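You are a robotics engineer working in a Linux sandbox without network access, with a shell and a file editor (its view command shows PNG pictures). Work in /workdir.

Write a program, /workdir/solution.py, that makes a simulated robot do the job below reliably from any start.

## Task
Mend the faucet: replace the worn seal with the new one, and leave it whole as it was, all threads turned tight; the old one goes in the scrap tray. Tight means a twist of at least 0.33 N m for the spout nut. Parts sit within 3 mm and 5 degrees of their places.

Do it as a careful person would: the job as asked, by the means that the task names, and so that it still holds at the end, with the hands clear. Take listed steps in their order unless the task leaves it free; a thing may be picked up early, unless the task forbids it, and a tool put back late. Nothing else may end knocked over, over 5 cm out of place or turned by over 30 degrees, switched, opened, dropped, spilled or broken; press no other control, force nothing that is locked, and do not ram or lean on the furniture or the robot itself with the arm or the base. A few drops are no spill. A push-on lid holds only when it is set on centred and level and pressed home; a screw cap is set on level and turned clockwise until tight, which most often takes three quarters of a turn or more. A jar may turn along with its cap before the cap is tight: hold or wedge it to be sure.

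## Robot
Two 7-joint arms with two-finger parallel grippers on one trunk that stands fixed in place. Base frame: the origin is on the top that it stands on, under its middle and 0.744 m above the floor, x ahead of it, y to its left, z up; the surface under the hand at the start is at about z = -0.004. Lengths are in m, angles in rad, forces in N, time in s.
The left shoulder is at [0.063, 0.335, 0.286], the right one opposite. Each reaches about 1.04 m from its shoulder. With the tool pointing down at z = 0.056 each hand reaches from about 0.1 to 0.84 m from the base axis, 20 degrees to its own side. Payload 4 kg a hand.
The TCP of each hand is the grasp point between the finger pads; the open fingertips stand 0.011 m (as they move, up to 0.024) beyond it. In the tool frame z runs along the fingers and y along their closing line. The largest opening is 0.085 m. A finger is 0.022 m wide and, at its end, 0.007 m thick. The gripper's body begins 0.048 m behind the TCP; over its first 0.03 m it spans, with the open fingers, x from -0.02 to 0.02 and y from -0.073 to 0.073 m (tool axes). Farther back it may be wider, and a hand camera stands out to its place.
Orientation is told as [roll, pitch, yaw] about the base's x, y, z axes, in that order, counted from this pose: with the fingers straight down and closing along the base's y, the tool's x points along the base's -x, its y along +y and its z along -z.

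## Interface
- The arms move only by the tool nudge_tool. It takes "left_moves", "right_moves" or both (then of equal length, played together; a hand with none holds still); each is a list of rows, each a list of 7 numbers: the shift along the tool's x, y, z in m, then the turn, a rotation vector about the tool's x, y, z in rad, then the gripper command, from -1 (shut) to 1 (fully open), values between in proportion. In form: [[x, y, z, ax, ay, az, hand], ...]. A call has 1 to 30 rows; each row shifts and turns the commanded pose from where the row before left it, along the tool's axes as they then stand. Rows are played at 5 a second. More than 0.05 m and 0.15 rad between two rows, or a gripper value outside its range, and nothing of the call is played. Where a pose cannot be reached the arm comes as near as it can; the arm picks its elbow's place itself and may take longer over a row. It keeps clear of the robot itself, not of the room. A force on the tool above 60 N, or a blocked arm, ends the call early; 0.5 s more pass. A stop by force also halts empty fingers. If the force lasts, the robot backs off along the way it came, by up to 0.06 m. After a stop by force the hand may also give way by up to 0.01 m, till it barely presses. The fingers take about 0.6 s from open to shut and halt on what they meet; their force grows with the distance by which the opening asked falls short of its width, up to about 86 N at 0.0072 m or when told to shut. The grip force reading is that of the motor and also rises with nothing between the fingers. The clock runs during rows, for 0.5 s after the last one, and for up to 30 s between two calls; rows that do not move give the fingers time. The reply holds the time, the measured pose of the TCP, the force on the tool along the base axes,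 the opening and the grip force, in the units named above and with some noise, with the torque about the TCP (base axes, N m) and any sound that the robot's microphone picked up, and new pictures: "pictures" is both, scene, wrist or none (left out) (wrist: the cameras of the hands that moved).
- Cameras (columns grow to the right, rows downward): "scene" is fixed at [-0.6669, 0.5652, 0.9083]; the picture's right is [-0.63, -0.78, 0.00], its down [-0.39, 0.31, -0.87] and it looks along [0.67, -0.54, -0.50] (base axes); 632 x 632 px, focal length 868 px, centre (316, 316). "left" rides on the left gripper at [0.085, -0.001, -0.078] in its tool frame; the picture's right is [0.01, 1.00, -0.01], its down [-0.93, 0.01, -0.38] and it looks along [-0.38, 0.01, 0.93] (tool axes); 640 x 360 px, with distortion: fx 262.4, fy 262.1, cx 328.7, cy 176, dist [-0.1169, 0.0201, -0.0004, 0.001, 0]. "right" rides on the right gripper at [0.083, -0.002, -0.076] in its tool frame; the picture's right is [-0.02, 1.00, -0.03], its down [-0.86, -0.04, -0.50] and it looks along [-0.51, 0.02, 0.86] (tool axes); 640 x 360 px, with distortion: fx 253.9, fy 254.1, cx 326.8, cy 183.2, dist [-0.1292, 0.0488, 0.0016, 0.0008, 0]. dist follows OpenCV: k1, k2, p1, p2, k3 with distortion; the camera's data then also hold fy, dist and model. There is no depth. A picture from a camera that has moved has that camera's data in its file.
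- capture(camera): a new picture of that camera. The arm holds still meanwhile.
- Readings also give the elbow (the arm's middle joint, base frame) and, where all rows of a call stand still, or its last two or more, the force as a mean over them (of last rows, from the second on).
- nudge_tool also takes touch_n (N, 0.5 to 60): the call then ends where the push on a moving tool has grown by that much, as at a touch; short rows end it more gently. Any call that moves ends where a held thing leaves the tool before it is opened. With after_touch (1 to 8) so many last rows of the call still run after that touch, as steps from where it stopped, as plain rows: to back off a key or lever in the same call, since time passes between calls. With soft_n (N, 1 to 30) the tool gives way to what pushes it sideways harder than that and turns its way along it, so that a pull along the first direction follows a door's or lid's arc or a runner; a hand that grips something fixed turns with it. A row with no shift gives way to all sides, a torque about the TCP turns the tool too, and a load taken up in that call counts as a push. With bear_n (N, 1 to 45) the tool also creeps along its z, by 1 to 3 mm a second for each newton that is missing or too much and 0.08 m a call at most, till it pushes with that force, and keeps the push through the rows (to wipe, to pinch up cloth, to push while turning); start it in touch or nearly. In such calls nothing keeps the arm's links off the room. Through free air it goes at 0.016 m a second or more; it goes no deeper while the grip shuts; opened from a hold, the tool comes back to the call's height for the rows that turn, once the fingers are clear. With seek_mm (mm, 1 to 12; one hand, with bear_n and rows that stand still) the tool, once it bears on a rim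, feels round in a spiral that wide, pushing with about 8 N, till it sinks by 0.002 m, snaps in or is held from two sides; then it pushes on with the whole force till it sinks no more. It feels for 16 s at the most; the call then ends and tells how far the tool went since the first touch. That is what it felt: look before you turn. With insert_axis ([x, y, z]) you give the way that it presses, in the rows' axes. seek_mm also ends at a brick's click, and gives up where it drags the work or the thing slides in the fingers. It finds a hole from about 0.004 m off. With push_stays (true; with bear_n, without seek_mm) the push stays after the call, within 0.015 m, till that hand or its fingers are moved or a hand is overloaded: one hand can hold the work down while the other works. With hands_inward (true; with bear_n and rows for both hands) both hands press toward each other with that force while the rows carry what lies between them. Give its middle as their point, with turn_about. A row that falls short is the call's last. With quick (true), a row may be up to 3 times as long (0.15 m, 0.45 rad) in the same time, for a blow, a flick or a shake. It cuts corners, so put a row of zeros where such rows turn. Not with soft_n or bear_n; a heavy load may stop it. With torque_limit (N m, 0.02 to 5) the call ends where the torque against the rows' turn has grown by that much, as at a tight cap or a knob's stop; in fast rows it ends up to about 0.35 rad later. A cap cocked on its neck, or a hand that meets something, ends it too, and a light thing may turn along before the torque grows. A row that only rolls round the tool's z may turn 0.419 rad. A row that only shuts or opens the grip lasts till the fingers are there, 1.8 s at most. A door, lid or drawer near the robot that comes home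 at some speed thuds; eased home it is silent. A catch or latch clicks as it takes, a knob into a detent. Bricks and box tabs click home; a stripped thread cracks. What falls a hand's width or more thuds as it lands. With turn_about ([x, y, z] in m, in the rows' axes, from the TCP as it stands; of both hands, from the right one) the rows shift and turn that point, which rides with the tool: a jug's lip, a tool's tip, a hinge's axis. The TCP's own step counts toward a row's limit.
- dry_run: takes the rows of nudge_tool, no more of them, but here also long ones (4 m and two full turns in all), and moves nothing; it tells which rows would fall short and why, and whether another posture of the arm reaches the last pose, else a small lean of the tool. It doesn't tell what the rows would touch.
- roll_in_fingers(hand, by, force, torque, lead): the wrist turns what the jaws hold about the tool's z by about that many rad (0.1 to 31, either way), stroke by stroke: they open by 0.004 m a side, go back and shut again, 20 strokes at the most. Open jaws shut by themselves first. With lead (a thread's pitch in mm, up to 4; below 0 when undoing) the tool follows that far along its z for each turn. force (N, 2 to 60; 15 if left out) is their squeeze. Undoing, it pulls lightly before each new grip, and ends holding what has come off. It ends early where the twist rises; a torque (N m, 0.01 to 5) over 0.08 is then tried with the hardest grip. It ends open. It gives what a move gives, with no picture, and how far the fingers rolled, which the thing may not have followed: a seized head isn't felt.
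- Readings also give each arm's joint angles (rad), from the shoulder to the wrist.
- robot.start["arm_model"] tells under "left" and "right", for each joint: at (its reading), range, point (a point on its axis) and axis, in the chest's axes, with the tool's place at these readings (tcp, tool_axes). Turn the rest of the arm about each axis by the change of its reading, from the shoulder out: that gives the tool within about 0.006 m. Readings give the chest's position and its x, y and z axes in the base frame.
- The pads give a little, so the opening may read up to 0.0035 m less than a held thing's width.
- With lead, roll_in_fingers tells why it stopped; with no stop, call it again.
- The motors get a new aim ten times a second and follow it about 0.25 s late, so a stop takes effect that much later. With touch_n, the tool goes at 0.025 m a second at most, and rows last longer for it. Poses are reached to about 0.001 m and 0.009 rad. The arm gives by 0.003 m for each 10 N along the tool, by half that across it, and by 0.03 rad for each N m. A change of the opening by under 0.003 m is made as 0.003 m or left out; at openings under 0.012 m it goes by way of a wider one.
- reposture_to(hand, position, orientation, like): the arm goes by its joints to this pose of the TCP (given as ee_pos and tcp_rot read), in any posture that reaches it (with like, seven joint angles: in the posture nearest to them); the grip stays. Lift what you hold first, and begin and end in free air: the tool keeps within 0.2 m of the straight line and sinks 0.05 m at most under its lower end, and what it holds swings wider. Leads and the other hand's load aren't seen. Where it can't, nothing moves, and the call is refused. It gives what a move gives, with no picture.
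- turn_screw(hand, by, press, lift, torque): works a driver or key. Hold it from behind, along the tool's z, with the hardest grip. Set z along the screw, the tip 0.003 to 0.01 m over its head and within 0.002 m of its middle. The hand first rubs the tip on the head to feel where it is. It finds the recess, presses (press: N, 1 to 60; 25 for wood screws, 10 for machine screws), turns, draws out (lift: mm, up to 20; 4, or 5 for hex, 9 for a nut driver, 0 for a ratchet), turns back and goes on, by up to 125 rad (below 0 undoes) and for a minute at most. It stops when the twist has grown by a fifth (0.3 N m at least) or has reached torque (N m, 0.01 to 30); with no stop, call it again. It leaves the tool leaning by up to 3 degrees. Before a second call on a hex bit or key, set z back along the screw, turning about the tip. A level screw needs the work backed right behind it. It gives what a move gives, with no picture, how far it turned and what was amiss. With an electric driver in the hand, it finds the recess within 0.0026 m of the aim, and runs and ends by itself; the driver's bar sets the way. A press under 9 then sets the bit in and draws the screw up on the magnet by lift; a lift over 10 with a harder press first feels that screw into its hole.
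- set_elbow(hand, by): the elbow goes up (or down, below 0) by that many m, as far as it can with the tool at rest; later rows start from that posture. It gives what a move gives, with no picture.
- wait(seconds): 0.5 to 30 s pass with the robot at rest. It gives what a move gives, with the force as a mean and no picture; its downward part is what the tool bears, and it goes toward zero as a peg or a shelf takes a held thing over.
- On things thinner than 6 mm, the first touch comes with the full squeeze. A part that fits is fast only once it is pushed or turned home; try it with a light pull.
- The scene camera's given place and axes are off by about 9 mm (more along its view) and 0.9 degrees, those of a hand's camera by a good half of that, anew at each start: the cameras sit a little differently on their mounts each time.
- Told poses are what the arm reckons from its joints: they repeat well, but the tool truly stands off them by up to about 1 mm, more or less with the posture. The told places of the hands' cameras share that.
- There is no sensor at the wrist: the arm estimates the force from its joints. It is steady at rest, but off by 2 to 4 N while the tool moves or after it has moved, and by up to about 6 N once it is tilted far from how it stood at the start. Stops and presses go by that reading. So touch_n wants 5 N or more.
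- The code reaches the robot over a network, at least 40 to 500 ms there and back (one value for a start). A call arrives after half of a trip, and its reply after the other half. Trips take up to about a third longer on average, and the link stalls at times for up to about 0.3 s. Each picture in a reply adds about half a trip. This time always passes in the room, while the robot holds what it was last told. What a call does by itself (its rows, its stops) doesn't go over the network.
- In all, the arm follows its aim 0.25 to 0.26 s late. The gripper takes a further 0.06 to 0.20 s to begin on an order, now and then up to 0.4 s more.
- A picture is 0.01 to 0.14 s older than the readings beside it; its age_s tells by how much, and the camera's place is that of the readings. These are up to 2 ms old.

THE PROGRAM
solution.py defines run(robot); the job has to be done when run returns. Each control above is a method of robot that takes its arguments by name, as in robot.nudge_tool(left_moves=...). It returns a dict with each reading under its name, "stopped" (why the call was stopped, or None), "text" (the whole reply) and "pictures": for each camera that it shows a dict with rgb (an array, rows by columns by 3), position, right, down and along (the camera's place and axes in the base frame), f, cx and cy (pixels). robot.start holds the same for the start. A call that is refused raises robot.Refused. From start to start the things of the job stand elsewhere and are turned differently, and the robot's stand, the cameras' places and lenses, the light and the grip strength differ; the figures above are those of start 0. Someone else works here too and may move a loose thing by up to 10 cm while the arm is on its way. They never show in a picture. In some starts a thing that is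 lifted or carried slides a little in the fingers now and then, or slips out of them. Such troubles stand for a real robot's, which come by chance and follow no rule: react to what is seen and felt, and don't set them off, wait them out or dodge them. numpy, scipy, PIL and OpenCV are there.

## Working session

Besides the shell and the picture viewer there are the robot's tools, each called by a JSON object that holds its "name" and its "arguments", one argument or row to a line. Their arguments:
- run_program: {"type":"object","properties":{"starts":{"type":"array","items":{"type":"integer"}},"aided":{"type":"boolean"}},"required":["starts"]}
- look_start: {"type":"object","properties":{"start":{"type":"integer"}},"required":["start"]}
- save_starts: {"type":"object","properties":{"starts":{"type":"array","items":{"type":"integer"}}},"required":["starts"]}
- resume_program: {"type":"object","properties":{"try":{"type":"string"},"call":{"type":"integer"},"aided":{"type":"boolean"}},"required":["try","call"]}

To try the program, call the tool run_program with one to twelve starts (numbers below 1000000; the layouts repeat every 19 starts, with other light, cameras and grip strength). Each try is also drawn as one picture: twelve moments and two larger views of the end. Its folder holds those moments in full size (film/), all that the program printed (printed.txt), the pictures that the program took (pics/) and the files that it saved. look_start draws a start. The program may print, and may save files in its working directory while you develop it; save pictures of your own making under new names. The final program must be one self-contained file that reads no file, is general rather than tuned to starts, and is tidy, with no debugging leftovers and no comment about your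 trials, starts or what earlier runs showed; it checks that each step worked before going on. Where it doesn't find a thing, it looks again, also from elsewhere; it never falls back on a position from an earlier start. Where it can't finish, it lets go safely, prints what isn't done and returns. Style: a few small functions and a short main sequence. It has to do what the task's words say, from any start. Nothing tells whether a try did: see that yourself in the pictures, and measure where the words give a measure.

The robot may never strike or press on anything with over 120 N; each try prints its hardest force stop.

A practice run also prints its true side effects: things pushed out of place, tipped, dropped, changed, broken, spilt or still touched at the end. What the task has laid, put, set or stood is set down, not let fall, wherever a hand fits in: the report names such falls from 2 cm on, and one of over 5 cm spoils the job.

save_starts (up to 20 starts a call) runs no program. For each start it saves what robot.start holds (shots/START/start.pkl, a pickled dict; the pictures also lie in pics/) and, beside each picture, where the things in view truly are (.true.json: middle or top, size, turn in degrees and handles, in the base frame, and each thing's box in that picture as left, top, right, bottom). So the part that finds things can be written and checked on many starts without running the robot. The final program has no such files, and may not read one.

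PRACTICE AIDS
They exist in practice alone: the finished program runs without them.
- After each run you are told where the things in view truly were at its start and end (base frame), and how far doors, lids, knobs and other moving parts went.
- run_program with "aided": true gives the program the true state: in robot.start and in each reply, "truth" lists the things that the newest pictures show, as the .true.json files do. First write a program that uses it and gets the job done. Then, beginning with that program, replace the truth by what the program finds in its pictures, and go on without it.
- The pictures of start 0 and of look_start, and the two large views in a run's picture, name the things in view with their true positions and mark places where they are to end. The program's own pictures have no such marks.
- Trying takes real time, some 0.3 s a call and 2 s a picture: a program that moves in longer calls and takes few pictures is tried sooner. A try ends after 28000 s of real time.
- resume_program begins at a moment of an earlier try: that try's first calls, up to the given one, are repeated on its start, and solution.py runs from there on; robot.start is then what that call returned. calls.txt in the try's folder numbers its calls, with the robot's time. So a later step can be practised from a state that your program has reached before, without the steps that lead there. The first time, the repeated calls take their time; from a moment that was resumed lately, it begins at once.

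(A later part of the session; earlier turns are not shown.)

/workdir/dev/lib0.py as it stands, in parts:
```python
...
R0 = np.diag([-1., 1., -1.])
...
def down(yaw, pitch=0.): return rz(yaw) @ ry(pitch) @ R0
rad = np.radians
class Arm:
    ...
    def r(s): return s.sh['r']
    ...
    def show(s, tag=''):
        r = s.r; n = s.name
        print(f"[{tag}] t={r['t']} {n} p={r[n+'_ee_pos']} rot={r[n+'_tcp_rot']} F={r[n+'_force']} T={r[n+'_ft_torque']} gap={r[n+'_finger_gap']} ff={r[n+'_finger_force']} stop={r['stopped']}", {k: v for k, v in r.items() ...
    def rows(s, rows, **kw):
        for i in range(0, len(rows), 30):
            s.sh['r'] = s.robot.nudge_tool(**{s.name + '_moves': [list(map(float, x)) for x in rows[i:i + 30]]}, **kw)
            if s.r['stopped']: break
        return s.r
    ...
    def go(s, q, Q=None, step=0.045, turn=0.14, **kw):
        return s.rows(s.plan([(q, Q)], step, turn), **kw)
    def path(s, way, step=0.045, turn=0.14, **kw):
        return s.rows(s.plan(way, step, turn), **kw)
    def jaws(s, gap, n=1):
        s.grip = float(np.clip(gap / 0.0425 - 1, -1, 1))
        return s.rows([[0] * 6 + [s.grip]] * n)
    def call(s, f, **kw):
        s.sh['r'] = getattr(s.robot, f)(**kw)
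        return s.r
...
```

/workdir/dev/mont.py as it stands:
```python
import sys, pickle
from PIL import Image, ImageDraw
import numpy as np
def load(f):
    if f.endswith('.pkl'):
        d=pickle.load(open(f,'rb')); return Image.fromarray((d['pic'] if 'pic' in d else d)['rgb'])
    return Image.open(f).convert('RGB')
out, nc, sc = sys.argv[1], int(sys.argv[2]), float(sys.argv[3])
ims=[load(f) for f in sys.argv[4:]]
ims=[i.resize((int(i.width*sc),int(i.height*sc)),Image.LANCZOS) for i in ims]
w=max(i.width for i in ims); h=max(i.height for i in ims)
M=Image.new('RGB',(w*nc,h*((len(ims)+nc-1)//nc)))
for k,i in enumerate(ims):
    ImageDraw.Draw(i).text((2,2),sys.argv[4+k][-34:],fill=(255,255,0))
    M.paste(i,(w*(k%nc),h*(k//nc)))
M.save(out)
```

View /workdir/v/a.png

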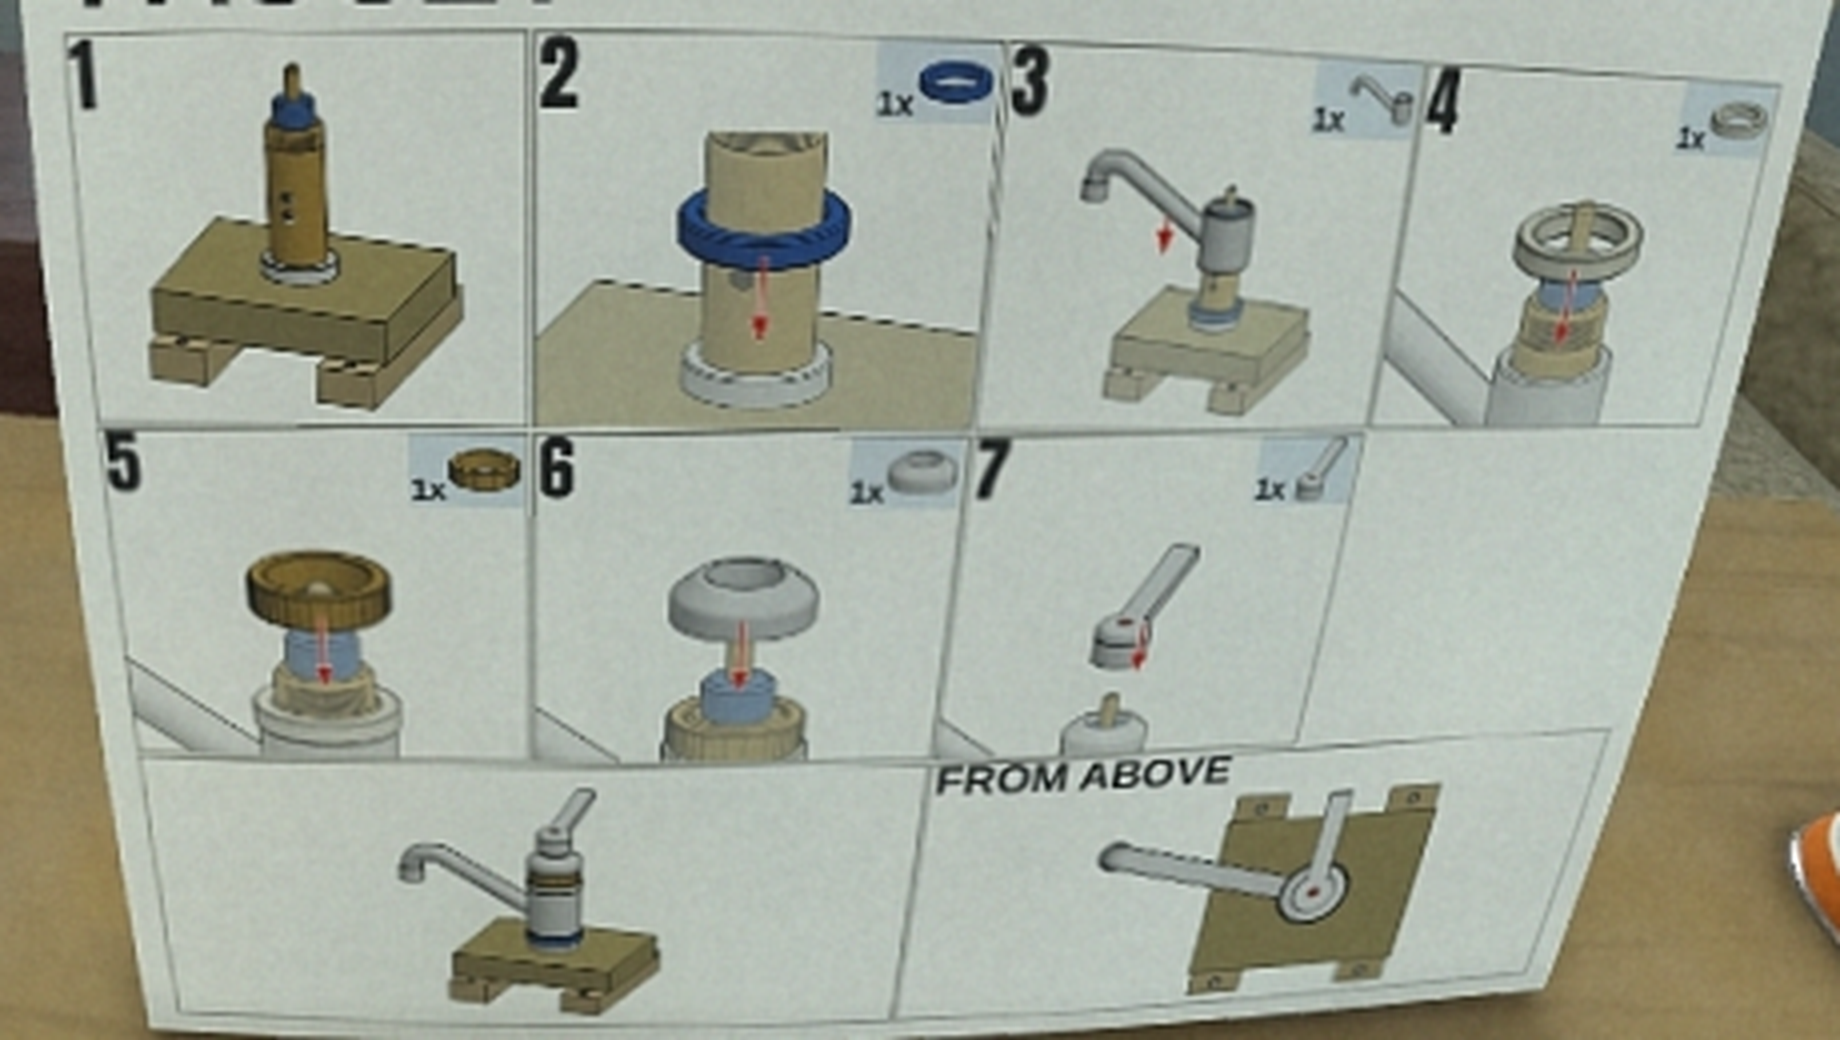

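View /workdir/v/b.png

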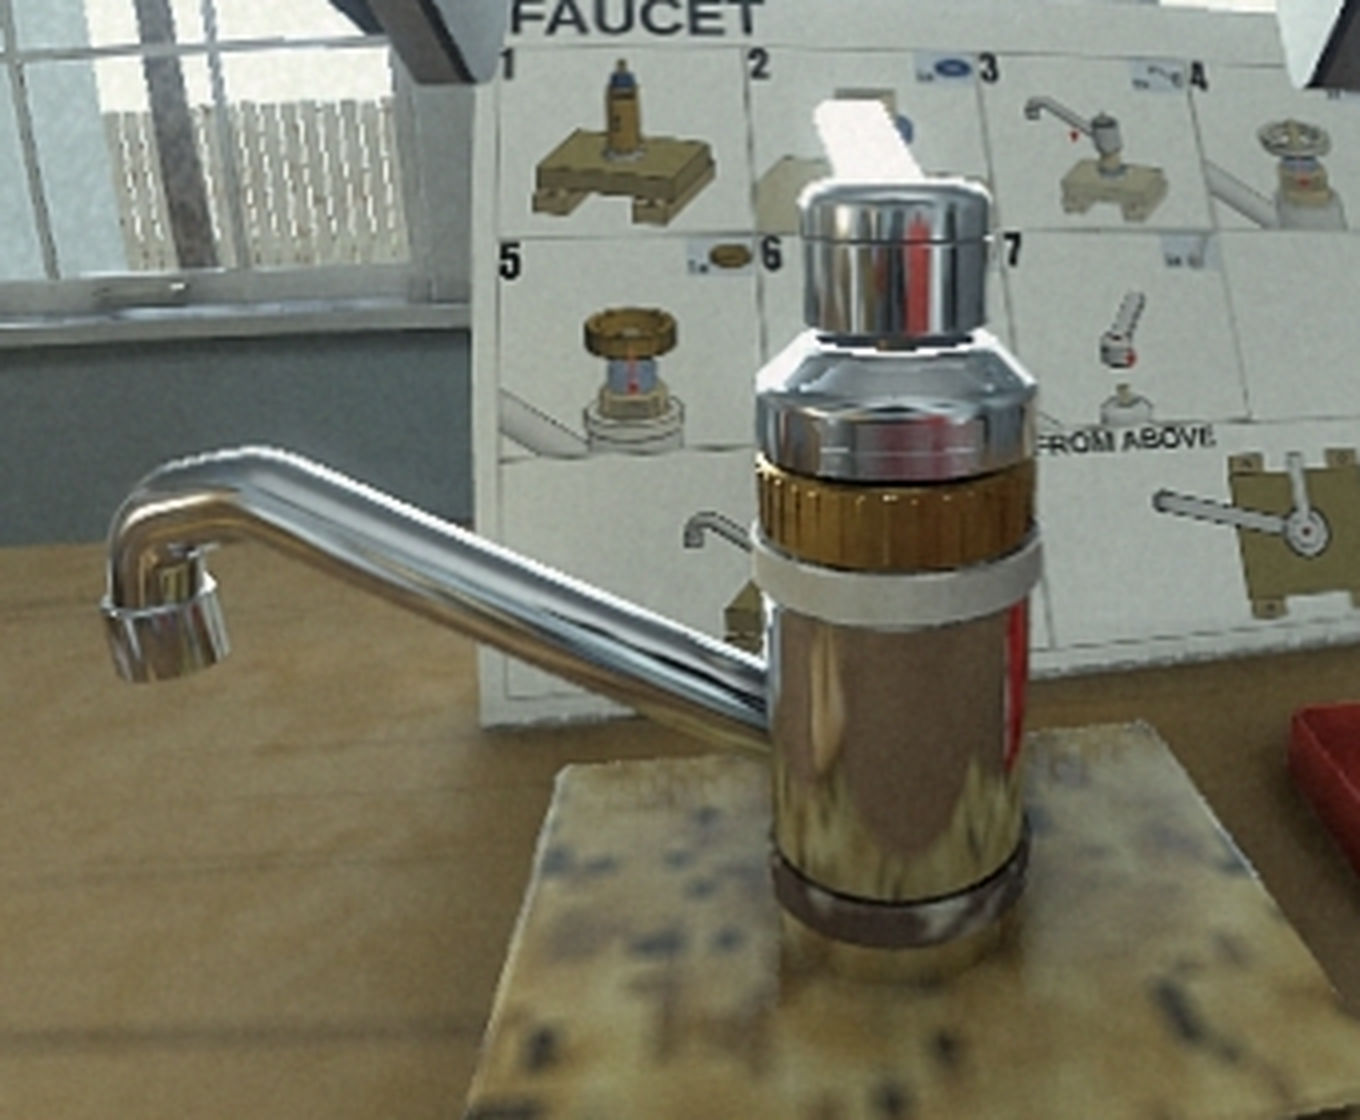

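```bash
cd /workdir
python3 -c "
import pickle,json,numpy as np
from scipy.spatial.transform import Rotation as Rot
np.set_printoptions(precision=3,suppress=True)
for i in range(19):
    d=pickle.load(open(f'shots/{i}/start.pkl','rb'))
    s=f'{i:2d} '
    for h in ('left','right'):
        R=Rot.from_euler('xyz',d[h+'_tcp_rot']).as_matrix()@np.diag([-1,1,-1.])
        p=d['pictures'][h]; a=R.T@p['along']
        s+=f\"{R.T@(p['position']-d[h+'_ee_pos'])} {np.degrees(np.arctan2(-a[0],a[2])):.0f} f{p['f']:.0f} {p['rgb'].shape[:2]} yaw{d[h+'_tcp_rot'][2]:.1f} q7 {d[h+'_joint angles'][6]:.1f}| \"
    print(s)
for i in range(19):
    T={t['name']:t for c in ('scene','left','right') for t in json.load(open(f'shots/{i}/pics/000_{c}.true.json'))['things']}
    z0=T['leaflet']['foot_top_z'][0]
    print(i,z0,*[f\"{n[-5:]} {T[n]['size'][0 if n!='spout' else 1]*1000:.0f} {(T[n]['foot_top_z'][0]-z0)*1000:.0f}-{(T[n]['foot_top_z'][1]-z0)*1000:.0f}|\" for n in ('worn seal','spout','slip ring','spout nut','trim dome','faucet lever')],T['spout']['size'][0],T['faucet lever']['size'][1],T['scrap tray']['size'],T.get('new seal',{}).get('size'))
"
```

```text
 0 [ 0.086 -0.001 -0.078] 22 f262 (360, 640) yaw0.0 q7 2.5| [ 0.082 -0.002 -0.076] 30 f254 (360, 640) yaw0.0 q7 2.5| 
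 1 [ 0.079  0.002 -0.076] 22 f238 (360, 640) yaw0.0 q7 2.6| [ 0.08   0.006 -0.078] 29 f258 (360, 640) yaw0.0 q7 2.5| 
 2 [ 0.08   0.001 -0.075] 24 f292 (360, 640) yaw0.0 q7 2.4| [ 0.081  0.006 -0.077] 26 f255 (360, 640) yaw0.0 q7 2.6| 
 3 [ 0.08  -0.004 -0.081] 30 f211 (360, 640) yaw-0.0 q7 2.6| [ 0.076  0.002 -0.081] 29 f270 (360, 640) yaw0.0 q7 2.5| 
 4 [ 0.075  0.    -0.075] 29 f240 (360, 640) yaw0.0 q7 2.4| [ 0.081 -0.004 -0.078] 25 f253 (360, 640) yaw0.0 q7 -2.8| 
 5 [ 0.082  0.001 -0.075] 24 f248 (360, 640) yaw0.0 q7 2.6| [ 0.077  0.007 -0.078] 28 f249 (360, 640) yaw-0.0 q7 2.5| 
 6 [ 0.079  0.003 -0.08 ] 26 f235 (360, 640) yaw-0.0 q7 2.5| [ 0.077  0.003 -0.074] 25 f234 (360, 640) yaw-0.0 q7 -2.6| 
 7 [ 0.077  0.006 -0.076] 25 f226 (360, 640) yaw0.0 q7 2.6| [ 0.081  0.004 -0.076] 21 f227 (360, 640) yaw-0.0 q7 2.5| 
 8 [ 0.077 -0.005 -0.075] 29 f268 (360, 640) yaw0.0 q7 2.5| [ 0.074  0.004 -0.074] 30 f237 (360, 640) yaw0.0 q7 2.7| 
 9 [ 0.077 -0.004 -0.075] 26 f238 (360, 640) yaw0.0 q7 2.2| [ 0.078  0.004 -0.076] 29 f215 (360, 640) yaw0.0 q7 2.4| 
10 [ 0.077 -0.006 -0.077] 23 f247 (360, 640) yaw0.0 q7 2.6| [ 0.077 -0.005 -0.077] 26 f276 (360, 640) yaw0.0 q7 2.6| 
11 [ 0.079 -0.004 -0.078] 30 f245 (360, 640) yaw0.0 q7 2.6| [ 0.075 -0.    -0.079] 25 f238 (360, 640) yaw-0.0 q7 2.5| 
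12 [ 0.084  0.002 -0.081] 22 f302 (360, 640) yaw-0.0 q7 2.9| [ 0.077 -0.    -0.079] 21 f270 (360, 640) yaw0.0 q7 2.5| 
13 [ 0.086  0.001 -0.081] 29 f234 (360, 640) yaw0.0 q7 2.7| [ 0.077  0.006 -0.076] 28 f253 (360, 640) yaw-0.0 q7 2.5| 
14 [ 0.082 -0.004 -0.075] 29 f236 (360, 640) yaw0.0 q7 2.6| [ 0.081 -0.002 -0.075] 26 f238 (360, 640) yaw0.0 q7 2.5| 
15 [ 0.085  0.002 -0.077] 21 f263 (360, 640) yaw0.0 q7 2.4| [ 0.075 -0.004 -0.074] 30 f247 (360, 640) yaw0.0 q7 -2.5| 
16 [ 0.077 -0.006 -0.076] 22 f283 (360, 640) yaw0.0 q7 2.5| [ 0.077  0.002 -0.076] 26 f232 (360, 640) yaw0.0 q7 2.6| 
17 [ 0.086 -0.007 -0.079] 22 f277 (360, 640) yaw0.0 q7 2.7| [ 0.076  0.006 -0.076] 29 f253 (360, 640) yaw-0.0 q7 2.4| 
18 [ 0.077  0.005 -0.074] 26 f264 (360, 640) yaw0.0 q7 2.6| [ 0.081 -0.002 -0.08 ] 27 f268 (360, 640) yaw-0.0 q7 2.4| 
0 -0.004  seal 54 64-74| spout 50 74-152|  ring 53 130-139| t nut 49 139-153|  dome 50 154-172| lever 32 175-216| 0.197 0.099 [0.1, 0.083] [0.054, 0.054, 0.01]
1 -0.004  seal 51 61-71| spout 47 66-146|  ring 50 123-134| t nut 46 134-147|  dome 47 147-164| lever 30 166-205| 0.187 0.094 [0.107, 0.088, 0.026] [0.051, 0.051, 0.009]
2 -0.005  seal 53 64-73| spout 49 73-150|  ring 52 128-137| t nut 48 137-150|  dome 49 152-170| lever 31 172-212| 0.193 0.097 [0.101, 0.077] [0.053, 0.053, 0.01]
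3 -0.007  seal 52 62-72| spout 48 72-147|  ring 51 126-134| t nut 47 134-148|  dome 48 149-167| lever 31 169-209| 0.19 0.096 [0.114, 0.094, 0.027] [0.052, 0.052, 0.01]
4 -0.008  seal 50 60-69| spout 46 69-142|  ring 49 121-129| t nut 45 129-142|  dome 46 144-161| lever 30 163-201| 0.183 0.092 [0.106, 0.083] None
5 -0.008  seal 51 61-70| spout 47 66-146|  ring 50 123-133| t nut 46 133-147|  dome 47 147-164| lever 30 165-205| 0.187 0.094 [0.115, 0.091, 0.025] [0.051, 0.051, 0.009]
6 -0.008  seal 54 65-75| spout 50 70-154|  ring 53 130-141| t nut 49 141-155|  dome 50 155-173| lever 32 175-216| 0.197 0.099 [0.103, 0.08] [0.054, 0.054, 0.01]
7 -0.001  seal 53 63-73| spout 49 68-151|  ring 52 127-138| t nut 48 138-152|  dome 49 152-169| lever 31 171-212| 0.194 0.097 [0.104, 0.082] [0.053, 0.053, 0.01]
8 -0.007  seal 52 63-73| spout 49 70-149|  ring 51 127-136| t nut 48 136-150|  dome 49 151-168| lever 31 171-211| 0.193 0.097 [0.102, 0.085, 0.025] [0.052, 0.052, 0.01]
9 -0.002  seal 51 62-72| spout 48 69-147|  ring 50 125-134| t nut 47 134-147|  dome 48 148-165| lever 30 168-207| 0.189 0.095 [0.107, 0.086, 0.026] [0.051, 0.051, 0.01]
10 -0.002  seal 51 62-71| spout 47 71-145|  ring 50 124-133| t nut 46 133-146|  dome 47 148-165| lever 30 167-206| 0.188 0.094 [0.111, 0.086, 0.024] [0.051, 0.051, 0.009]
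11 -0.008  seal 51 61-71| spout 47 71-145|  ring 50 124-132| t nut 46 132-146|  dome 47 147-164| lever 30 166-206| 0.188 0.094 [0.107, 0.09, 0.026] [0.051, 0.051, 0.009]
12 -0.008  seal 50 61-70| spout 46 70-142|  ring 49 122-130| t nut 45 130-143|  dome 46 145-161| lever 30 163-202| 0.184 0.092 [0.119, 0.085, 0.025] [0.05, 0.05, 0.009]
13 -0.003  seal 52 62-71| spout 48 71-146|  ring 51 124-133| t nut 47 133-146|  dome 48 148-165| lever 31 167-207| 0.189 0.095 [0.113, 0.091, 0.026] [0.052, 0.052, 0.01]
14 -0.003  seal 54 65-75| spout 50 75-153|  ring 53 131-140| t nut 49 140-154|  dome 50 156-174| lever 32 176-217| 0.198 0.1 [0.096, 0.081] [0.054, 0.054, 0.01]
15 -0.003  seal 54 64-74| spout 50 74-152|  ring 53 130-139| t nut 49 139-153|  dome 50 155-173| lever 32 175-216| 0.198 0.099 [0.109, 0.093, 0.025] [0.054, 0.054, 0.01]
16 0.0  seal 53 64-73| spout 49 73-150|  ring 52 128-137| t nut 48 137-151|  dome 49 153-170| lever 31 172-213| 0.195 0.098 [0.108, 0.093, 0.027] [0.053, 0.053, 0.01]
17 -0.007  seal 50 60-69| spout 46 67-143|  ring 49 121-130| t nut 45 130-143|  dome 46 144-161| lever 30 163-202| 0.184 0.092 [0.112, 0.088, 0.025] [0.05, 0.05, 0.009]
18 -0.008  seal 50 60-71| spout 46 66-144|  ring 49 122-132| t nut 46 131-144|  dome 46 145-162| lever 30 164-202| 0.185 0.093 [0.105, 0.096, 0.027] [0.05, 0.05, 0.009]
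```

```bash
cd /workdir; cat >> dev/lib0.py <<'EOF'
def tip(gap):
    s = -0.094 + gap / 2 / 0.05715
    return 0.011 + 0.05715 * (np.sqrt(1 - s * s) - 0.759)
def ptruth(A, names=None):
    for t in (A.sh.get('truth') or []):
        if t['name'] not in ('leaflet', 'scrap tray') and (names is None or t['name'] in names):
            print('    ', t['name'], t.get('centre'), 'yaw', t.get('yaw'), 'tilt', t.get('tilt'), t.get('foot_top_z'))
def mount(A):
    pic = A.pic()
    return A.R.T @ (pic['position'] - A.p), A.R.T @ pic['along']
EOF
cat > dev/e2.py <<'EOF'
def run(robot):
    sh = {}
    L, Rr = Arm(robot, 'left', sh), Arm(robot, 'right', sh)
    c = np.array([0.371, 0.010, 0])
    cp, ca = mount(Rr)
    # observer pose for right hand
    R = down(rad(80), rad(-45))
    cam = c + [0, 0, 0.16] - 0.33 * (R @ ca)
    print(cam, cam - R @ cp)
    Rr.go([0.35, -0.25, 0.4]); Rr.show()
    try:
        Rr.call('reposture_to', hand='right', position=list(cam - R @ cp), orientation=list(Rot.from_matrix(R @ R0).as_euler('xyz')))
    except robot.Refused as e: print('refused', e)
    Rr.show('obs'); print(Rr.r['right_joint angles'], 'truth' in Rr.r)
    Q = down(rad(10))
    L.go([0.22, 0.08, 0.3], Q)
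    for g in (0.085, 0.05, 0.03, 0.0):
        L.jaws(g)
        L.go([0.22, 0.08, 0.035], Q); L.show('above')
        L.go([0.22, 0.08, 0.0], Q, step=0.002, touch_n=6); L.show('touch'); print(tip(L.gap))
        L.go([0.22, 0.08, 0.04], Q)
    print(L.r['text'])
    L.jaws(0.055)
    L.path([([0.22, 0.08, 0.28], Q), (c + [0, 0, 0.28], Q)])
    L.go(c + [0, 0, 0.197], Q, step=0.02); L.show('at lever')
    L.call('wait', seconds=0.5); L.show('wait')
    Rr.pic('o0'); L.pic('l0')
    L.jaws(0.0, 2); L.show('grip')
    Rr.pic('o1'); ptruth(Rr)
    for i in range(12):
        L.rows([[0, 0, -0.002, 0, 0, 0, -1]]); L.show('pull')
    L.go(c + [0, 0, 0.26], Q, step=0.02); L.show('up')
    Rr.pic('o2'); ptruth(Rr); L.pic('l1')
EOF
cat dev/lib0.py dev/e2.py > solution.py
```

```text
(no output)
```

{"name": "run_program", "arguments": {
  "starts": [0],
  "aided": true
}}

```text
start 0: the program ran to its end; ended at 57 s after 43 calls; force stops 0; side effects: faucet lever is still touched; picture: runs/003_start0/film.png
truly, at the start (base frame, m): new seal middle [0.112, -0.19, 0.001], turned 76.0 degrees; spout middle [0.378, 0.083, 0.109], turned 85.0 degrees; slip ring middle [0.371, 0.01, 0.13], turned -80.0 degrees; spout nut middle [0.371, 0.01, 0.142], turned -80.0 degrees; trim dome middle [0.371, 0.01, 0.159], turned -80.0 degrees; faucet lever middle [0.404, 0.016, 0.191], turned -80.0 degrees; worn seal middle [0.371, 0.01, 0.065], turned -80.0 degrees; scrap tray top [0.465, -0.177, -0.001], turned -86.0 degrees; leaflet middle [0.67, -0.024, 0.135], turned -77.0 degrees
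truly, at the end (base frame, m): new seal middle [0.112, -0.19, 0.001], turned 76.0 degrees; spout middle [0.378, 0.083, 0.109], turned 85.0 degrees; slip ring middle [0.371, 0.01, 0.13], turned -80.0 degrees; spout nut middle [0.371, 0.01, 0.142], turned -80.0 degrees; trim dome middle [0.371, 0.01, 0.159], turned -80.0 degrees; faucet lever middle [0.404, 0.016, 0.254], turned -81.0 degrees; worn seal middle [0.371, 0.01, 0.065], turned -80.0 degrees; scrap tray top [0.465, -0.177, -0.001], turned -86.0 degrees; scrap tray middle [0.465, -0.177, 0.008], turned -86.0 degrees; leaflet middle [0.67, -0.024, 0.135], turned -77.0 degrees; yellow triangle tile middle [0.256, 0.309, 0.002], turned 90.0 degrees; book winter cooking middle [0.632, -0.457, 0.096], turned -100.0 degrees
 rot=[0.002, 0.002, 0.173] F=[-1.2, 2.6, -1.3] T=[-0.49, 0.06, 0.08] gap=0.0317 ff=84.5 stop=None {}
[pull] t=48.2 left p=[0.3705, 0.0098, 0.1975] rot=[0.002, 0.002, 0.175] F=[-1.2, 2.4, -7.1] T=[-0.48, 0.07, 0.07] gap=0.0317 ff=84.3 stop=None {}
[pull] t=48.9 left p=[0.3705, 0.0097, 0.1975] rot=[0.003, 0.002, 0.175] F=[-1.3, 2.0, -13.6] T=[-0.45, 0.05, 0.1] gap=0.0317 ff=84.4 stop=None {}
[pull] t=49.7 left p=[0.3705, 0.0097, 0.1975] rot=[0.003, 0.002, 0.175] F=[-0.9, 1.5, -20.7] T=[-0.49, -0.02, 0.07] gap=0.0317 ff=84.4 stop=None {}
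[pull] t=50.4 left p=[0.3705, 0.0097, 0.1974] rot=[0.003, 0.002, 0.175] F=[-0.4, 1.2, -24.8] T=[-0.53, -0.06, 0.08] gap=0.0317 ff=84.2 stop=None {}
[pull] t=51.2 left p=[0.3705, 0.0097, 0.1974] rot=[0.003, 0.0, 0.175] F=[0.8, 0.1, -28.7] T=[-0.58, -0.13, 0.08] gap=0.0317 ff=84.4 stop=None {}
[pull] t=51.9 left p=[0.3705, 0.0098, 0.1974] rot=[0.003, 0.002, 0.175] F=[2.1, -1.0, -33.1] T=[-0.6, -0.19, 0.1] gap=0.0317 ff=84.2 stop=None {}
[pull] t=52.6 left p=[0.3733, 0.0059, 0.2194] rot=[-0.005, -0.007, 0.173] F=[-1.7, 1.6, 2.3] T=[-0.36, -0.25, -0.12] gap=0.0317 ff=84.1 stop=None {'heard': 'pop'}
[pull] t=53.4 left p=[0.3714, 0.0101, 0.2154] rot=[0.0, 0.0, 0.173] F=[0.7, 0.7, -0.3] T=[-0.26, -0.06, 0.05] gap=0.0317 ff=84.3 stop=None {}
[pull] t=54.1 left p=[0.3714, 0.0097, 0.2169] rot=[0.002, 0.002, 0.175] F=[-0.7, 0.7, -1.2] T=[-0.21, -0.17, 0.01] gap=0.0317 ff=84.3 stop=None {}
[pull] t=54.9 left p=[0.3711, 0.0095, 0.2189] rot=[0.002, 0.002, 0.173] F=[-0.9, 0.8, -2.5] T=[-0.14, -0.21, 0.07] gap=0.0317 ff=84.7 stop=None {}
[pull] t=55.6 left p=[0.3711, 0.0095, 0.2207] rot=[0.002, 0.002, 0.173] F=[-1.6, 0.7, -2.1] T=[-0.1, -0.29, -0.02] gap=0.0317 ff=84.1 stop=None {}
[up] t=56.6 left p=[0.3712, 0.01, 0.2602] rot=[0.0, 0.002, 0.173] F=[-0.3, -1.1, 0.1] T=[0.09, -0.07, -0.13] gap=0.0317 ff=84.5 stop=None {}
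     new seal [0.112, -0.19, 0.001] yaw 76.0 tilt 0 [-0.004, 0.005]
     spout [0.378, 0.083, 0.109] yaw 85.0 tilt 0 [0.07, 0.148]
     slip ring [0.371, 0.01, 0.13] yaw -80.0 tilt 0 [0.126, 0.135]
     spout nut [0.371, 0.01, 0.142] yaw -80.0 tilt 0 [0.135, 0.149]
     trim dome [0.371, 0.01, 0.159] yaw -80.0 tilt 0 [0.15, 0.168]
     faucet lever [0.405, 0.016, 0.254] yaw -81.0 tilt 0 [0.233, 0.275]
     worn seal [0.371, 0.01, 0.065] yaw -80.0 tilt 0 [0.06, 0.07]
     yellow triangle tile [0.256, 0.309, 0.002] yaw 90.0 tilt 0 [-0.004, 0.009]
     book winter cooking [0.632, -0.457, 0.096] yaw -100.0 tilt 0 [-0.004, 0.196]
```

```bash
cd /workdir; grep -v '^\(left\|right\|chest\)' runs/003_start0/printed.txt | head -24 | cut -c1-230; python3 dev/mont.py v/a.png 2 1.4 runs/003_start0/{o0,o1,o2,l1}.pkl
```

```text
[ 0.3214 -0.3052  0.2441] [ 0.3392 -0.1948  0.2489]
[] t=1.0 right p=[0.3491, -0.2506, 0.4] rot=[0.0, 0.003, 0.0] F=[0.2, 0.7, 1.6] T=[0.07, -0.12, 0.18] gap=0.0851 ff=0.0 stop=None {}
[obs] t=12.0 right p=[0.3394, -0.1953, 0.2491] rot=[-0.005, -0.787, 1.403] F=[0.0, 2.3, 0.6] T=[-0.09, -0.14, 0.14] gap=0.0851 ff=0.0 stop=None {}
[-0.449, 0.117, -0.131, 2.307, -0.901, 1.079, -0.829] True
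[above] t=16.4 left p=[0.2205, 0.0801, 0.0344] rot=[0.002, 0.0, 0.174] F=[-0.3, 1.1, 2.1] T=[-0.24, -0.04, -0.04] gap=0.0851 ff=0.0 stop=None {}
[touch] t=20.5 left p=[0.2207, 0.0807, 0.0067] rot=[0.0, -0.002, 0.174] F=[-1.5, -0.6, 0.3] T=[-0.06, -0.33, -0.04] gap=0.0851 ff=0.4 stop=stopped in row 18 (left hand): the force on the tool changed by as much as was asked; the c
0.011027369283267845
[above] t=23.1 left p=[0.2197, 0.0788, 0.0353] rot=[-0.002, -0.001, 0.175] F=[-0.7, -0.8, 1.5] T=[-0.03, -0.17, -0.02] gap=0.0504 ff=0.1 stop=None {}
[touch] t=26.1 left p=[0.2194, 0.0805, 0.0167] rot=[0.0, -0.001, 0.175] F=[-0.2, -1.0, 0.2] T=[-0.08, -0.05, -0.06] gap=0.0504 ff=0.7 stop=stopped in row 12 (left hand): the force on the tool changed by as much as was asked; the c
0.02122330747728732
[above] t=28.6 left p=[0.2206, 0.0799, 0.0353] rot=[0.004, 0.002, 0.176] F=[-0.9, -1.8, -0.3] T=[0.1, -0.13, -0.08] gap=0.0304 ff=0.2 stop=None {}
[touch] t=31.1 left p=[0.2206, 0.0802, 0.0196] rot=[-0.002, -0.003, 0.176] F=[0.3, 0.2, 1.7] T=[-0.2, 0.02, -0.18] gap=0.0304 ff=0.1 stop=stopped in row 9 (left hand): the force on the tool changed by as much as was asked; the com
0.02392177237737261
[above] t=33.7 left p=[0.2205, 0.08, 0.0347] rot=[0.0, -0.002, 0.174] F=[-0.7, 0.0, 1.7] T=[-0.19, -0.16, -0.01] gap=0.0 ff=61.3 stop=None {}
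[touch] t=36.4 left p=[0.22, 0.08, 0.0197] rot=[0.0, 0.0, 0.174] F=[-1.5, -0.5, 2.4] T=[-0.12, -0.16, -0.18] gap=0.0 ff=61.7 stop=stopped in row 11 (left hand): the force on the tool changed by as much as was asked; the commanded 
0.024520101074640192
t: 37.1
[at lever] t=43.3 left p=[0.3703, 0.0103, 0.198] rot=[0.003, 0.002, 0.175] F=[0.3, 1.0, -0.2] T=[-0.4, -0.02, 0.02] gap=0.0552 ff=0.0 stop=None {}
[wait] t=44.3 left p=[0.3704, 0.0102, 0.1973] rot=[0.003, 0.002, 0.175] F=[0.5, 1.2, 0.0] T=[-0.43, 0.01, 0.04] gap=0.0552 ff=0.1 stop=None {}
[grip] t=46.6 left p=[0.3705, 0.0098, 0.1975] rot=[0.002, 0.002, 0.173] F=[-0.9, 2.5, 0.7] T=[-0.48, 0.08, 0.06] gap=0.0317 ff=84.1 stop=None {}
     new seal [0.112, -0.19, 0.001] yaw 76.0 tilt 0 [-0.004, 0.005]
     spout [0.378, 0.083, 0.109] yaw 85.0 tilt 0 [0.07, 0.148]
     slip ring [0.371, 0.01, 0.13] yaw -80.0 tilt 0 [0.126, 0.135]
     spout nut [0.371, 0.01, 0.142] yaw -80.0 tilt 0 [0.135, 0.149]
```

View /workdir/v/a.png

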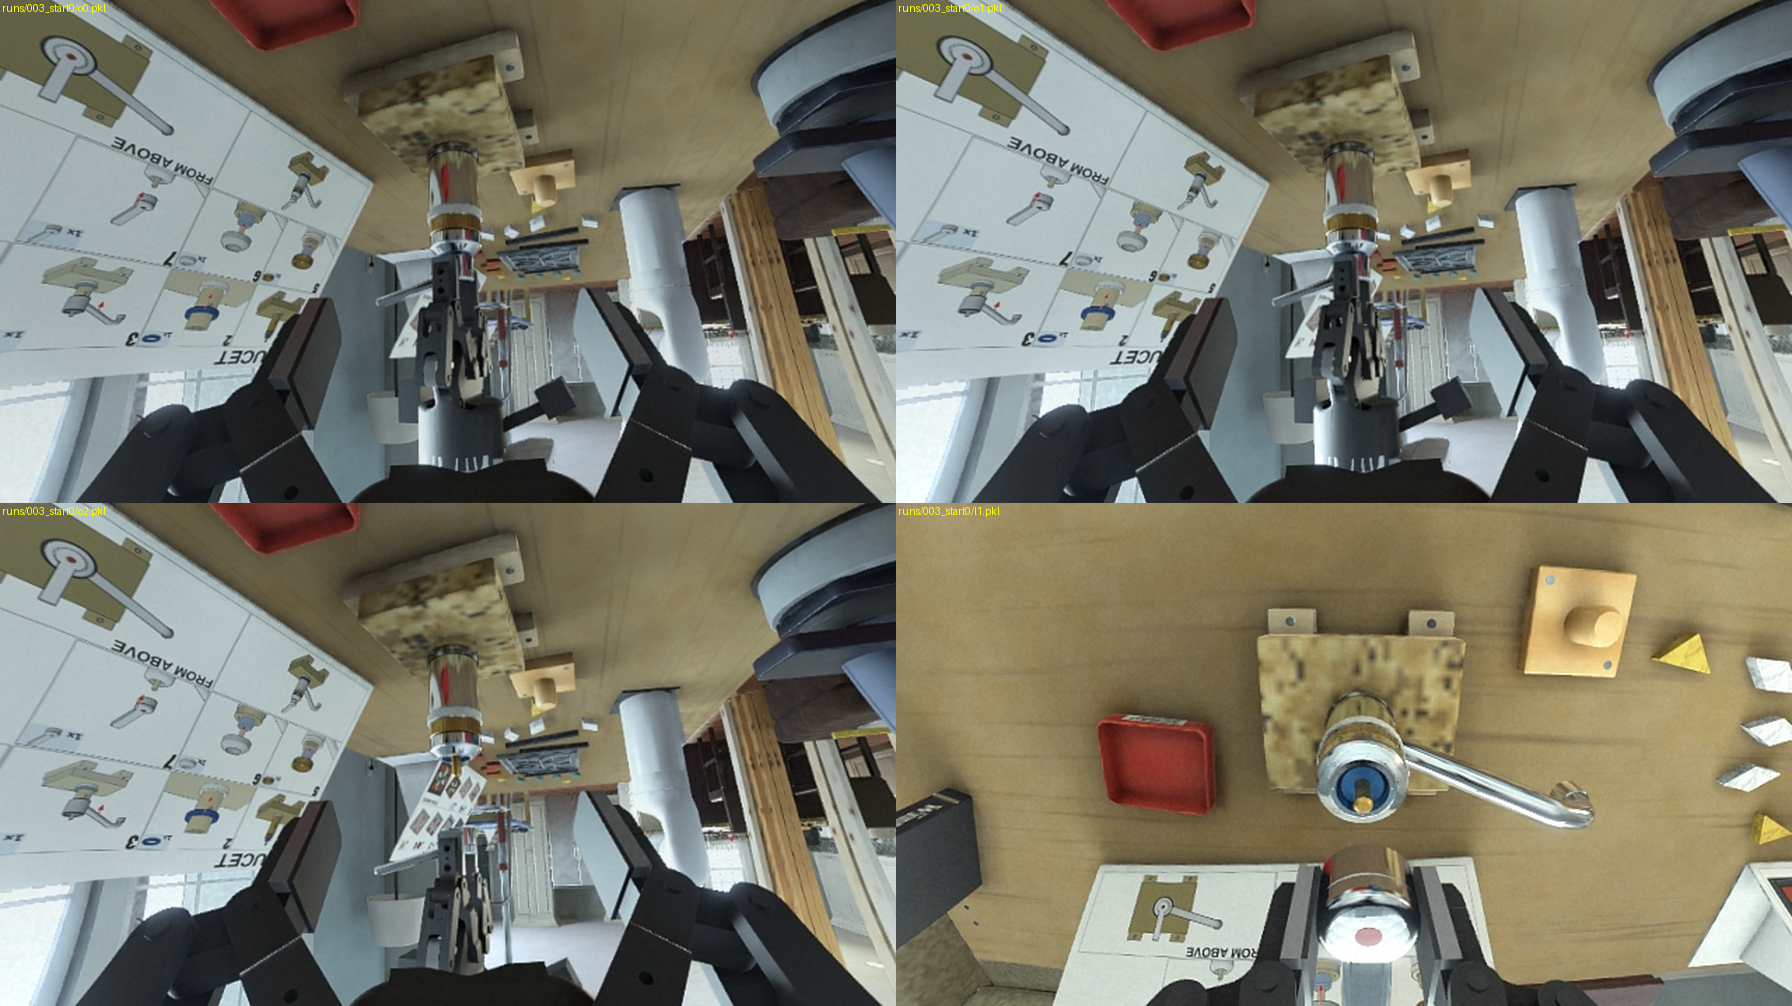

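```bash
cd /workdir; grep -m1 'stopped in' runs/003_start0/printed.txt | cut -c130-; cat > dev/e3.py <<'EOF'
def put(L, xy, h, Q, gap):
    L.path([([*L.p[:2], 0.26], None), ([*xy, 0.26], Q), ([*xy, h + 0.008], Q)])
    L.go([*xy, h - 0.006], Q, step=0.002, touch_n=6); L.show('touch')
    L.jaws(gap)
    L.go([*xy, 0.12], Q)
def run(robot):
    sh = {}
    L, Rr = Arm(robot, 'left', sh), Arm(robot, 'right', sh)
    c = np.array([0.371, 0.010, 0]); z0 = -0.0043
    Q = down(rad(10))
    put(L, [0.38, 0.26], z0 + 0.0265, Q, 0.05); L.pic('a0'); ptruth(L, ['faucet lever'])
    # dome
    L.jaws(0.065)
    L.path([([*L.p[:2], 0.26], Q), (c + [0, 0, 0.26], Q), (c + [0, 0, 0.1515 + tip(0.05)], Q)]); L.show('at dome')
    L.jaws(0.047, 2); L.show('grip'); L.pic('a1')
    for i in range(5):
        L.rows([[0, 0, -0.002, 0, 0, 0, L.grip]]); L.show('pull')
    L.go(c + [0, 0, 0.26], Q, step=0.01); L.show('up'); L.pic('a2'); ptruth(L, ['trim dome'])
    put(L, [0.20, 0.04], z0 + 0.0227, Q, 0.065); L.pic('a3'); ptruth(L, ['trim dome'])
    # nut
    L.path([([*L.p[:2], 0.26], Q), (c + [0, 0, 0.26], Q), (c + [0, 0, 0.137 + tip(0.049)], Q)]); L.show('at nut')
    L.jaws(0.0, 2); L.show('grip'); L.pic('a4'); print(L.r['left_joint angles'])
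    for i in range(8):
        L.rows([[0, 0, 0, 0, 0, -0.03, L.grip]]); L.show('turn')
    for i in range(8):
        L.rows([[0, 0, 0, 0, 0, -0.25, L.grip]]*2); L.show('turn'); L.sh['truth'] = L.r.get('truth'); ptruth(L, ['spout nut'])
    L.pic('a5'); ptruth(L)
EOF
cat dev/lib0.py dev/e3.py > solution.py
```

```text
=0.4 stop=stopped in row 18 (left hand): the force on the tool changed by as much as was asked; the commanded pose now lies on the row's line, as far along as the tool got {'stopped in row 18 (left hand)': "the force on the tool changed by as much as was asked; the commanded pose now lies on the row's line, as far along as the tool got"}
```

{"name": "resume_program", "arguments": {
  "try": "003_start0",
  "call": 43,
  "aided": true
}}

```text
start 0: the program ran to its end; ended at 101 s after 41 calls; force stops 0; side effects: faucet nut is still touched; faucet nut was turned back after it was tightened; picture: runs/004_start0/film.png
truly, at the start (base frame, m): new seal middle [0.112, -0.19, 0.001], turned 76.0 degrees; spout middle [0.378, 0.083, 0.109], turned 85.0 degrees; slip ring middle [0.371, 0.01, 0.13], turned -80.0 degrees; spout nut middle [0.371, 0.01, 0.142], turned -80.0 degrees; trim dome middle [0.371, 0.01, 0.159], turned -80.0 degrees; faucet lever middle [0.404, 0.016, 0.191], turned -80.0 degrees; worn seal middle [0.371, 0.01, 0.065], turned -80.0 degrees; scrap tray top [0.465, -0.177, -0.001], turned -86.0 degrees; leaflet middle [0.67, -0.024, 0.135], turned -77.0 degrees
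truly, at the end (base frame, m): new seal middle [0.112, -0.19, 0.001], turned 76.0 degrees; spout middle [0.376, 0.084, 0.108], turned 86.0 degrees; slip ring middle [0.371, 0.01, 0.131], turned -61.0 degrees; spout nut middle [0.371, 0.01, 0.143], turned 160.0 degrees; trim dome middle [0.199, 0.039, 0.004], turned -80.0 degrees; faucet lever middle [0.423, 0.267, 0.006], turned -80.0 degrees; worn seal middle [0.371, 0.01, 0.065], turned -80.0 degrees; scrap tray top [0.465, -0.177, -0.001], turned -86.0 degrees; scrap tray middle [0.465, -0.177, 0.008], turned -86.0 degrees; leaflet middle [0.67, -0.024, 0.135], turned -77.0 degrees; yellow triangle tile middle [0.256, 0.309, 0.002], turned 90.0 degrees; book winter cooking middle [0.632, -0.457, 0.096], turned -100.0 degrees
turn] t=93.0 left p=[0.3713, 0.0103, 0.1576] rot=[0.0, 0.003, 0.414] F=[-0.2, -0.9, -1.1] T=[-0.49, -0.5, -0.17] gap=0.0484 ff=83.4 stop=None {}
[turn] t=94.0 left p=[0.371, 0.0106, 0.1577] rot=[0.003, 0.005, 0.914] F=[-4.4, 3.3, 0.9] T=[-0.39, -0.06, -0.13] gap=0.0484 ff=84.0 stop=None {}
     spout nut [0.371, 0.01, 0.142] yaw -41.0 tilt 0 [0.135, 0.149]
[turn] t=94.9 left p=[0.3706, 0.0107, 0.1577] rot=[0.005, 0.002, 1.415] F=[0.6, 1.0, -0.5] T=[-0.16, -0.05, -0.08] gap=0.0484 ff=83.6 stop=None {}
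     spout nut [0.371, 0.01, 0.142] yaw -12.0 tilt 0 [0.135, 0.149]
[turn] t=96.0 left p=[0.3701, 0.0105, 0.1578] rot=[0.009, -0.007, 1.915] F=[-4.0, 2.1, 1.6] T=[0.46, -0.76, -0.19] gap=0.0484 ff=83.7 stop=None {}
     spout nut [0.371, 0.01, 0.142] yaw 17.0 tilt 0 [0.135, 0.149]
[turn] t=97.0 left p=[0.3695, 0.01, 0.1577] rot=[0.009, -0.01, 2.419] F=[-3.0, 3.6, 0.5] T=[-0.57, 0.55, 0.07] gap=0.0484 ff=83.8 stop=None {}
     spout nut [0.371, 0.01, 0.142] yaw 45.0 tilt 0 [0.135, 0.149]
[turn] t=98.0 left p=[0.3693, 0.0096, 0.1577] rot=[0.007, -0.01, 2.909] F=[-6.2, 1.1, 0.1] T=[0.29, -0.12, -0.1] gap=0.0484 ff=83.8 stop=None {}
     spout nut [0.371, 0.01, 0.142] yaw 74.0 tilt 0 [0.135, 0.149]
[turn] t=98.9 left p=[0.3696, 0.0092, 0.1579] rot=[0.007, -0.014, -2.869] F=[-5.9, 1.8, -0.4] T=[-0.35, -0.14, -0.14] gap=0.0484 ff=83.3 stop=None {}
     spout nut [0.371, 0.01, 0.142] yaw 102.0 tilt 0 [0.135, 0.149]
[turn] t=99.9 left p=[0.3698, 0.0087, 0.158] rot=[0.005, -0.014, -2.369] F=[-4.1, 4.4, 0.1] T=[-1.0, -0.54, -0.12] gap=0.0484 ff=83.6 stop=None {}
     spout nut [0.371, 0.01, 0.143] yaw 131.0 tilt 0 [0.136, 0.149]
[turn] t=100.9 left p=[0.3702, 0.0082, 0.1579] rot=[-0.002, -0.011, -1.871] F=[-7.9, 2.5, 2.5] T=[-0.67, -0.97, -0.14] gap=0.0484 ff=83.8 stop=None {}
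     spout nut [0.371, 0.01, 0.143] yaw 160.0 tilt 0 [0.136, 0.15]
     new seal [0.112, -0.19, 0.001] yaw 76.0 tilt 0 [-0.004, 0.005]
     spout [0.376, 0.084, 0.108] yaw 86.0 tilt 1 [0.067, 0.149]
     slip ring [0.371, 0.01, 0.131] yaw -61.0 tilt 1 [0.126, 0.136]
     spout nut [0.371, 0.01, 0.143] yaw 160.0 tilt 0 [0.136, 0.15]
     trim dome [0.199, 0.039, 0.004] yaw -80.0 tilt 0 [-0.004, 0.013]
     faucet lever [0.423, 0.267, 0.006] yaw -80.0 tilt 27 [-0.035, 0.047]
     worn seal [0.371, 0.01, 0.065] yaw -80.0 tilt 0 [0.06, 0.07]
     yellow triangle tile [0.256, 0.309, 0.002] yaw 90.0 tilt 0 [-0.004, 0.009]
     book winter cooking [0.632, -0.457, 0.096] yaw -100.0 tilt 0 [-0.004, 0.196]
```

```bash
cd /workdir; cat > dev/pr.sh <<'EOF'
#!/bin/bash
# compact print of a run's log
sed -e 's/ stop=None {}//' -e 's/stop=stopped in row \([0-9]*\) ([a-z]* hand): \(.\{40\}\).*/STOP \1 \2/' -e 's/, /,/g' runs/$1*/printed.txt
EOF
chmod +x dev/pr.sh; dev/pr.sh 004 | head -23 | cut -c1-200; tail -3 runs/004_start0/calls.txt; python3 dev/mont.py v/a.png 3 1 runs/004_start0/a?.pkl
```

```text
[touch] t=61.7 left p=[0.3801,0.2601,0.0221] rot=[-0.002,-0.005,0.178] F=[-1.6,-0.8,2.3] T=[-0.08,-0.28,0.04] gap=0.0317 ff=84.5 STOP 6 the force on the tool changed by as much
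     faucet lever [0.423,0.267,0.006] yaw -80.0 tilt 27 [-0.035,0.047]
[at dome] t=68.1 left p=[0.3707,0.0101,0.1721] rot=[0.0,0.0,0.171] F=[-1.1,0.3,1.7] T=[-0.09,-0.1,-0.06] gap=0.0656 ff=0.0
[grip] t=69.3 left p=[0.3708,0.0102,0.1725] rot=[-0.002,0.0,0.171] F=[-0.6,-0.1,1.5] T=[0.0,-0.01,-0.05] gap=0.0495 ff=22.3
[pull] t=70.1 left p=[0.3708,0.0102,0.1725] rot=[-0.002,0.0,0.171] F=[0.2,-1.0,-3.7] T=[-0.04,-0.02,-0.06] gap=0.0495 ff=23.2
[pull] t=70.8 left p=[0.3708,0.0102,0.1725] rot=[-0.002,0.0,0.171] F=[0.8,-1.8,-9.4] T=[-0.04,-0.03,-0.07] gap=0.0495 ff=22.9
[pull] t=71.6 left p=[0.3708,0.0102,0.1725] rot=[-0.002,0.0,0.171] F=[1.3,-2.6,-14.3] T=[-0.1,-0.06,-0.06] gap=0.0495 ff=22.0
[pull] t=72.3 left p=[0.3708,0.0102,0.1726] rot=[-0.002,0.001,0.171] F=[2.2,-3.5,-18.3] T=[-0.1,-0.07,-0.08] gap=0.0495 ff=22.3
[pull] t=73.1 left p=[0.3707,0.01,0.1728] rot=[0.0,0.001,0.171] F=[3.1,-4.7,-22.2] T=[-0.09,-0.1,-0.04] gap=0.0495 ff=22.5
[up] t=75.4 left p=[0.371,0.0098,0.2702] rot=[-0.002,0.0,0.171] F=[-1.4,0.3,2.2] T=[-0.22,-0.33,-0.09] gap=0.0495 ff=22.6 stop=None {'heard': 'pop'}
     trim dome [0.371,0.01,0.257] yaw -81.0 tilt 0 [0.248,0.266]
[touch] t=80.2 left p=[0.1998,0.0395,0.0173] rot=[0.004,0.0,0.18] F=[-0.4,-1.4,3.0] T=[0.12,-0.11,-0.06] gap=0.0495 ff=22.8 STOP 7 the force on the tool changed by as much
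     trim dome [0.199,0.039,0.004] yaw -80.0 tilt 0 [-0.004,0.013]
[at nut] t=85.5 left p=[0.3718,0.0097,0.1575] rot=[0.002,0.005,0.178] F=[-0.3,-0.9,1.5] T=[0.01,-0.19,-0.11] gap=0.0656 ff=0.1
[grip] t=86.8 left p=[0.3716,0.0101,0.1579] rot=[0.002,0.004,0.178] F=[0.5,-3.5,4.9] T=[1.17,0.16,0.15] gap=0.0488 ff=84.3
[0.525,0.525,-0.394,1.721,0.236,0.944,1.951]
[turn] t=87.7 left p=[0.3716,0.0101,0.1578] rot=[0.002,0.003,0.204] F=[-0.6,1.7,2.1] T=[-1.29,-0.23,-0.13] gap=0.0488 ff=84.1
[turn] t=88.4 left p=[0.3716,0.0101,0.1577] rot=[0.004,0.003,0.234] F=[0.6,0.1,3.7] T=[0.78,0.31,-0.06] gap=0.0488 ff=84.3
[turn] t=89.2 left p=[0.3716,0.0101,0.1577] rot=[0.004,0.003,0.262] F=[-0.9,4.6,2.7] T=[-1.23,-0.18,-0.05] gap=0.0484 ff=84.4
[turn] t=89.9 left p=[0.3716,0.0101,0.1577] rot=[0.003,0.004,0.293] F=[2.1,-1.8,1.3] T=[0.82,0.17,-0.06] gap=0.0484 ff=83.9
[turn] t=90.6 left p=[0.3716,0.0102,0.1573] rot=[0.001,0.005,0.321] F=[0.1,1.1,2.5] T=[-0.03,0.16,-0.11] gap=0.0484 ff=84.0
[turn] t=91.4 left p=[0.3716,0.0102,0.1574] rot=[0.002,0.005,0.352] F=[-1.5,2.0,2.0] T=[-0.45,-0.13,-0.09] gap=0.0484 ff=83.7
[turn] t=92.3 left p=[0.3713,0.0103,0.1576] rot=[0.002,0.003,0.382] F=[-1.9,3.3,0.7] T=[-1.32,-0.51,-0.14] gap=0.0484 ff=84.4
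82 99.9 s nudge_tool
83 100.9 s nudge_tool
84 100.9 s capture
```

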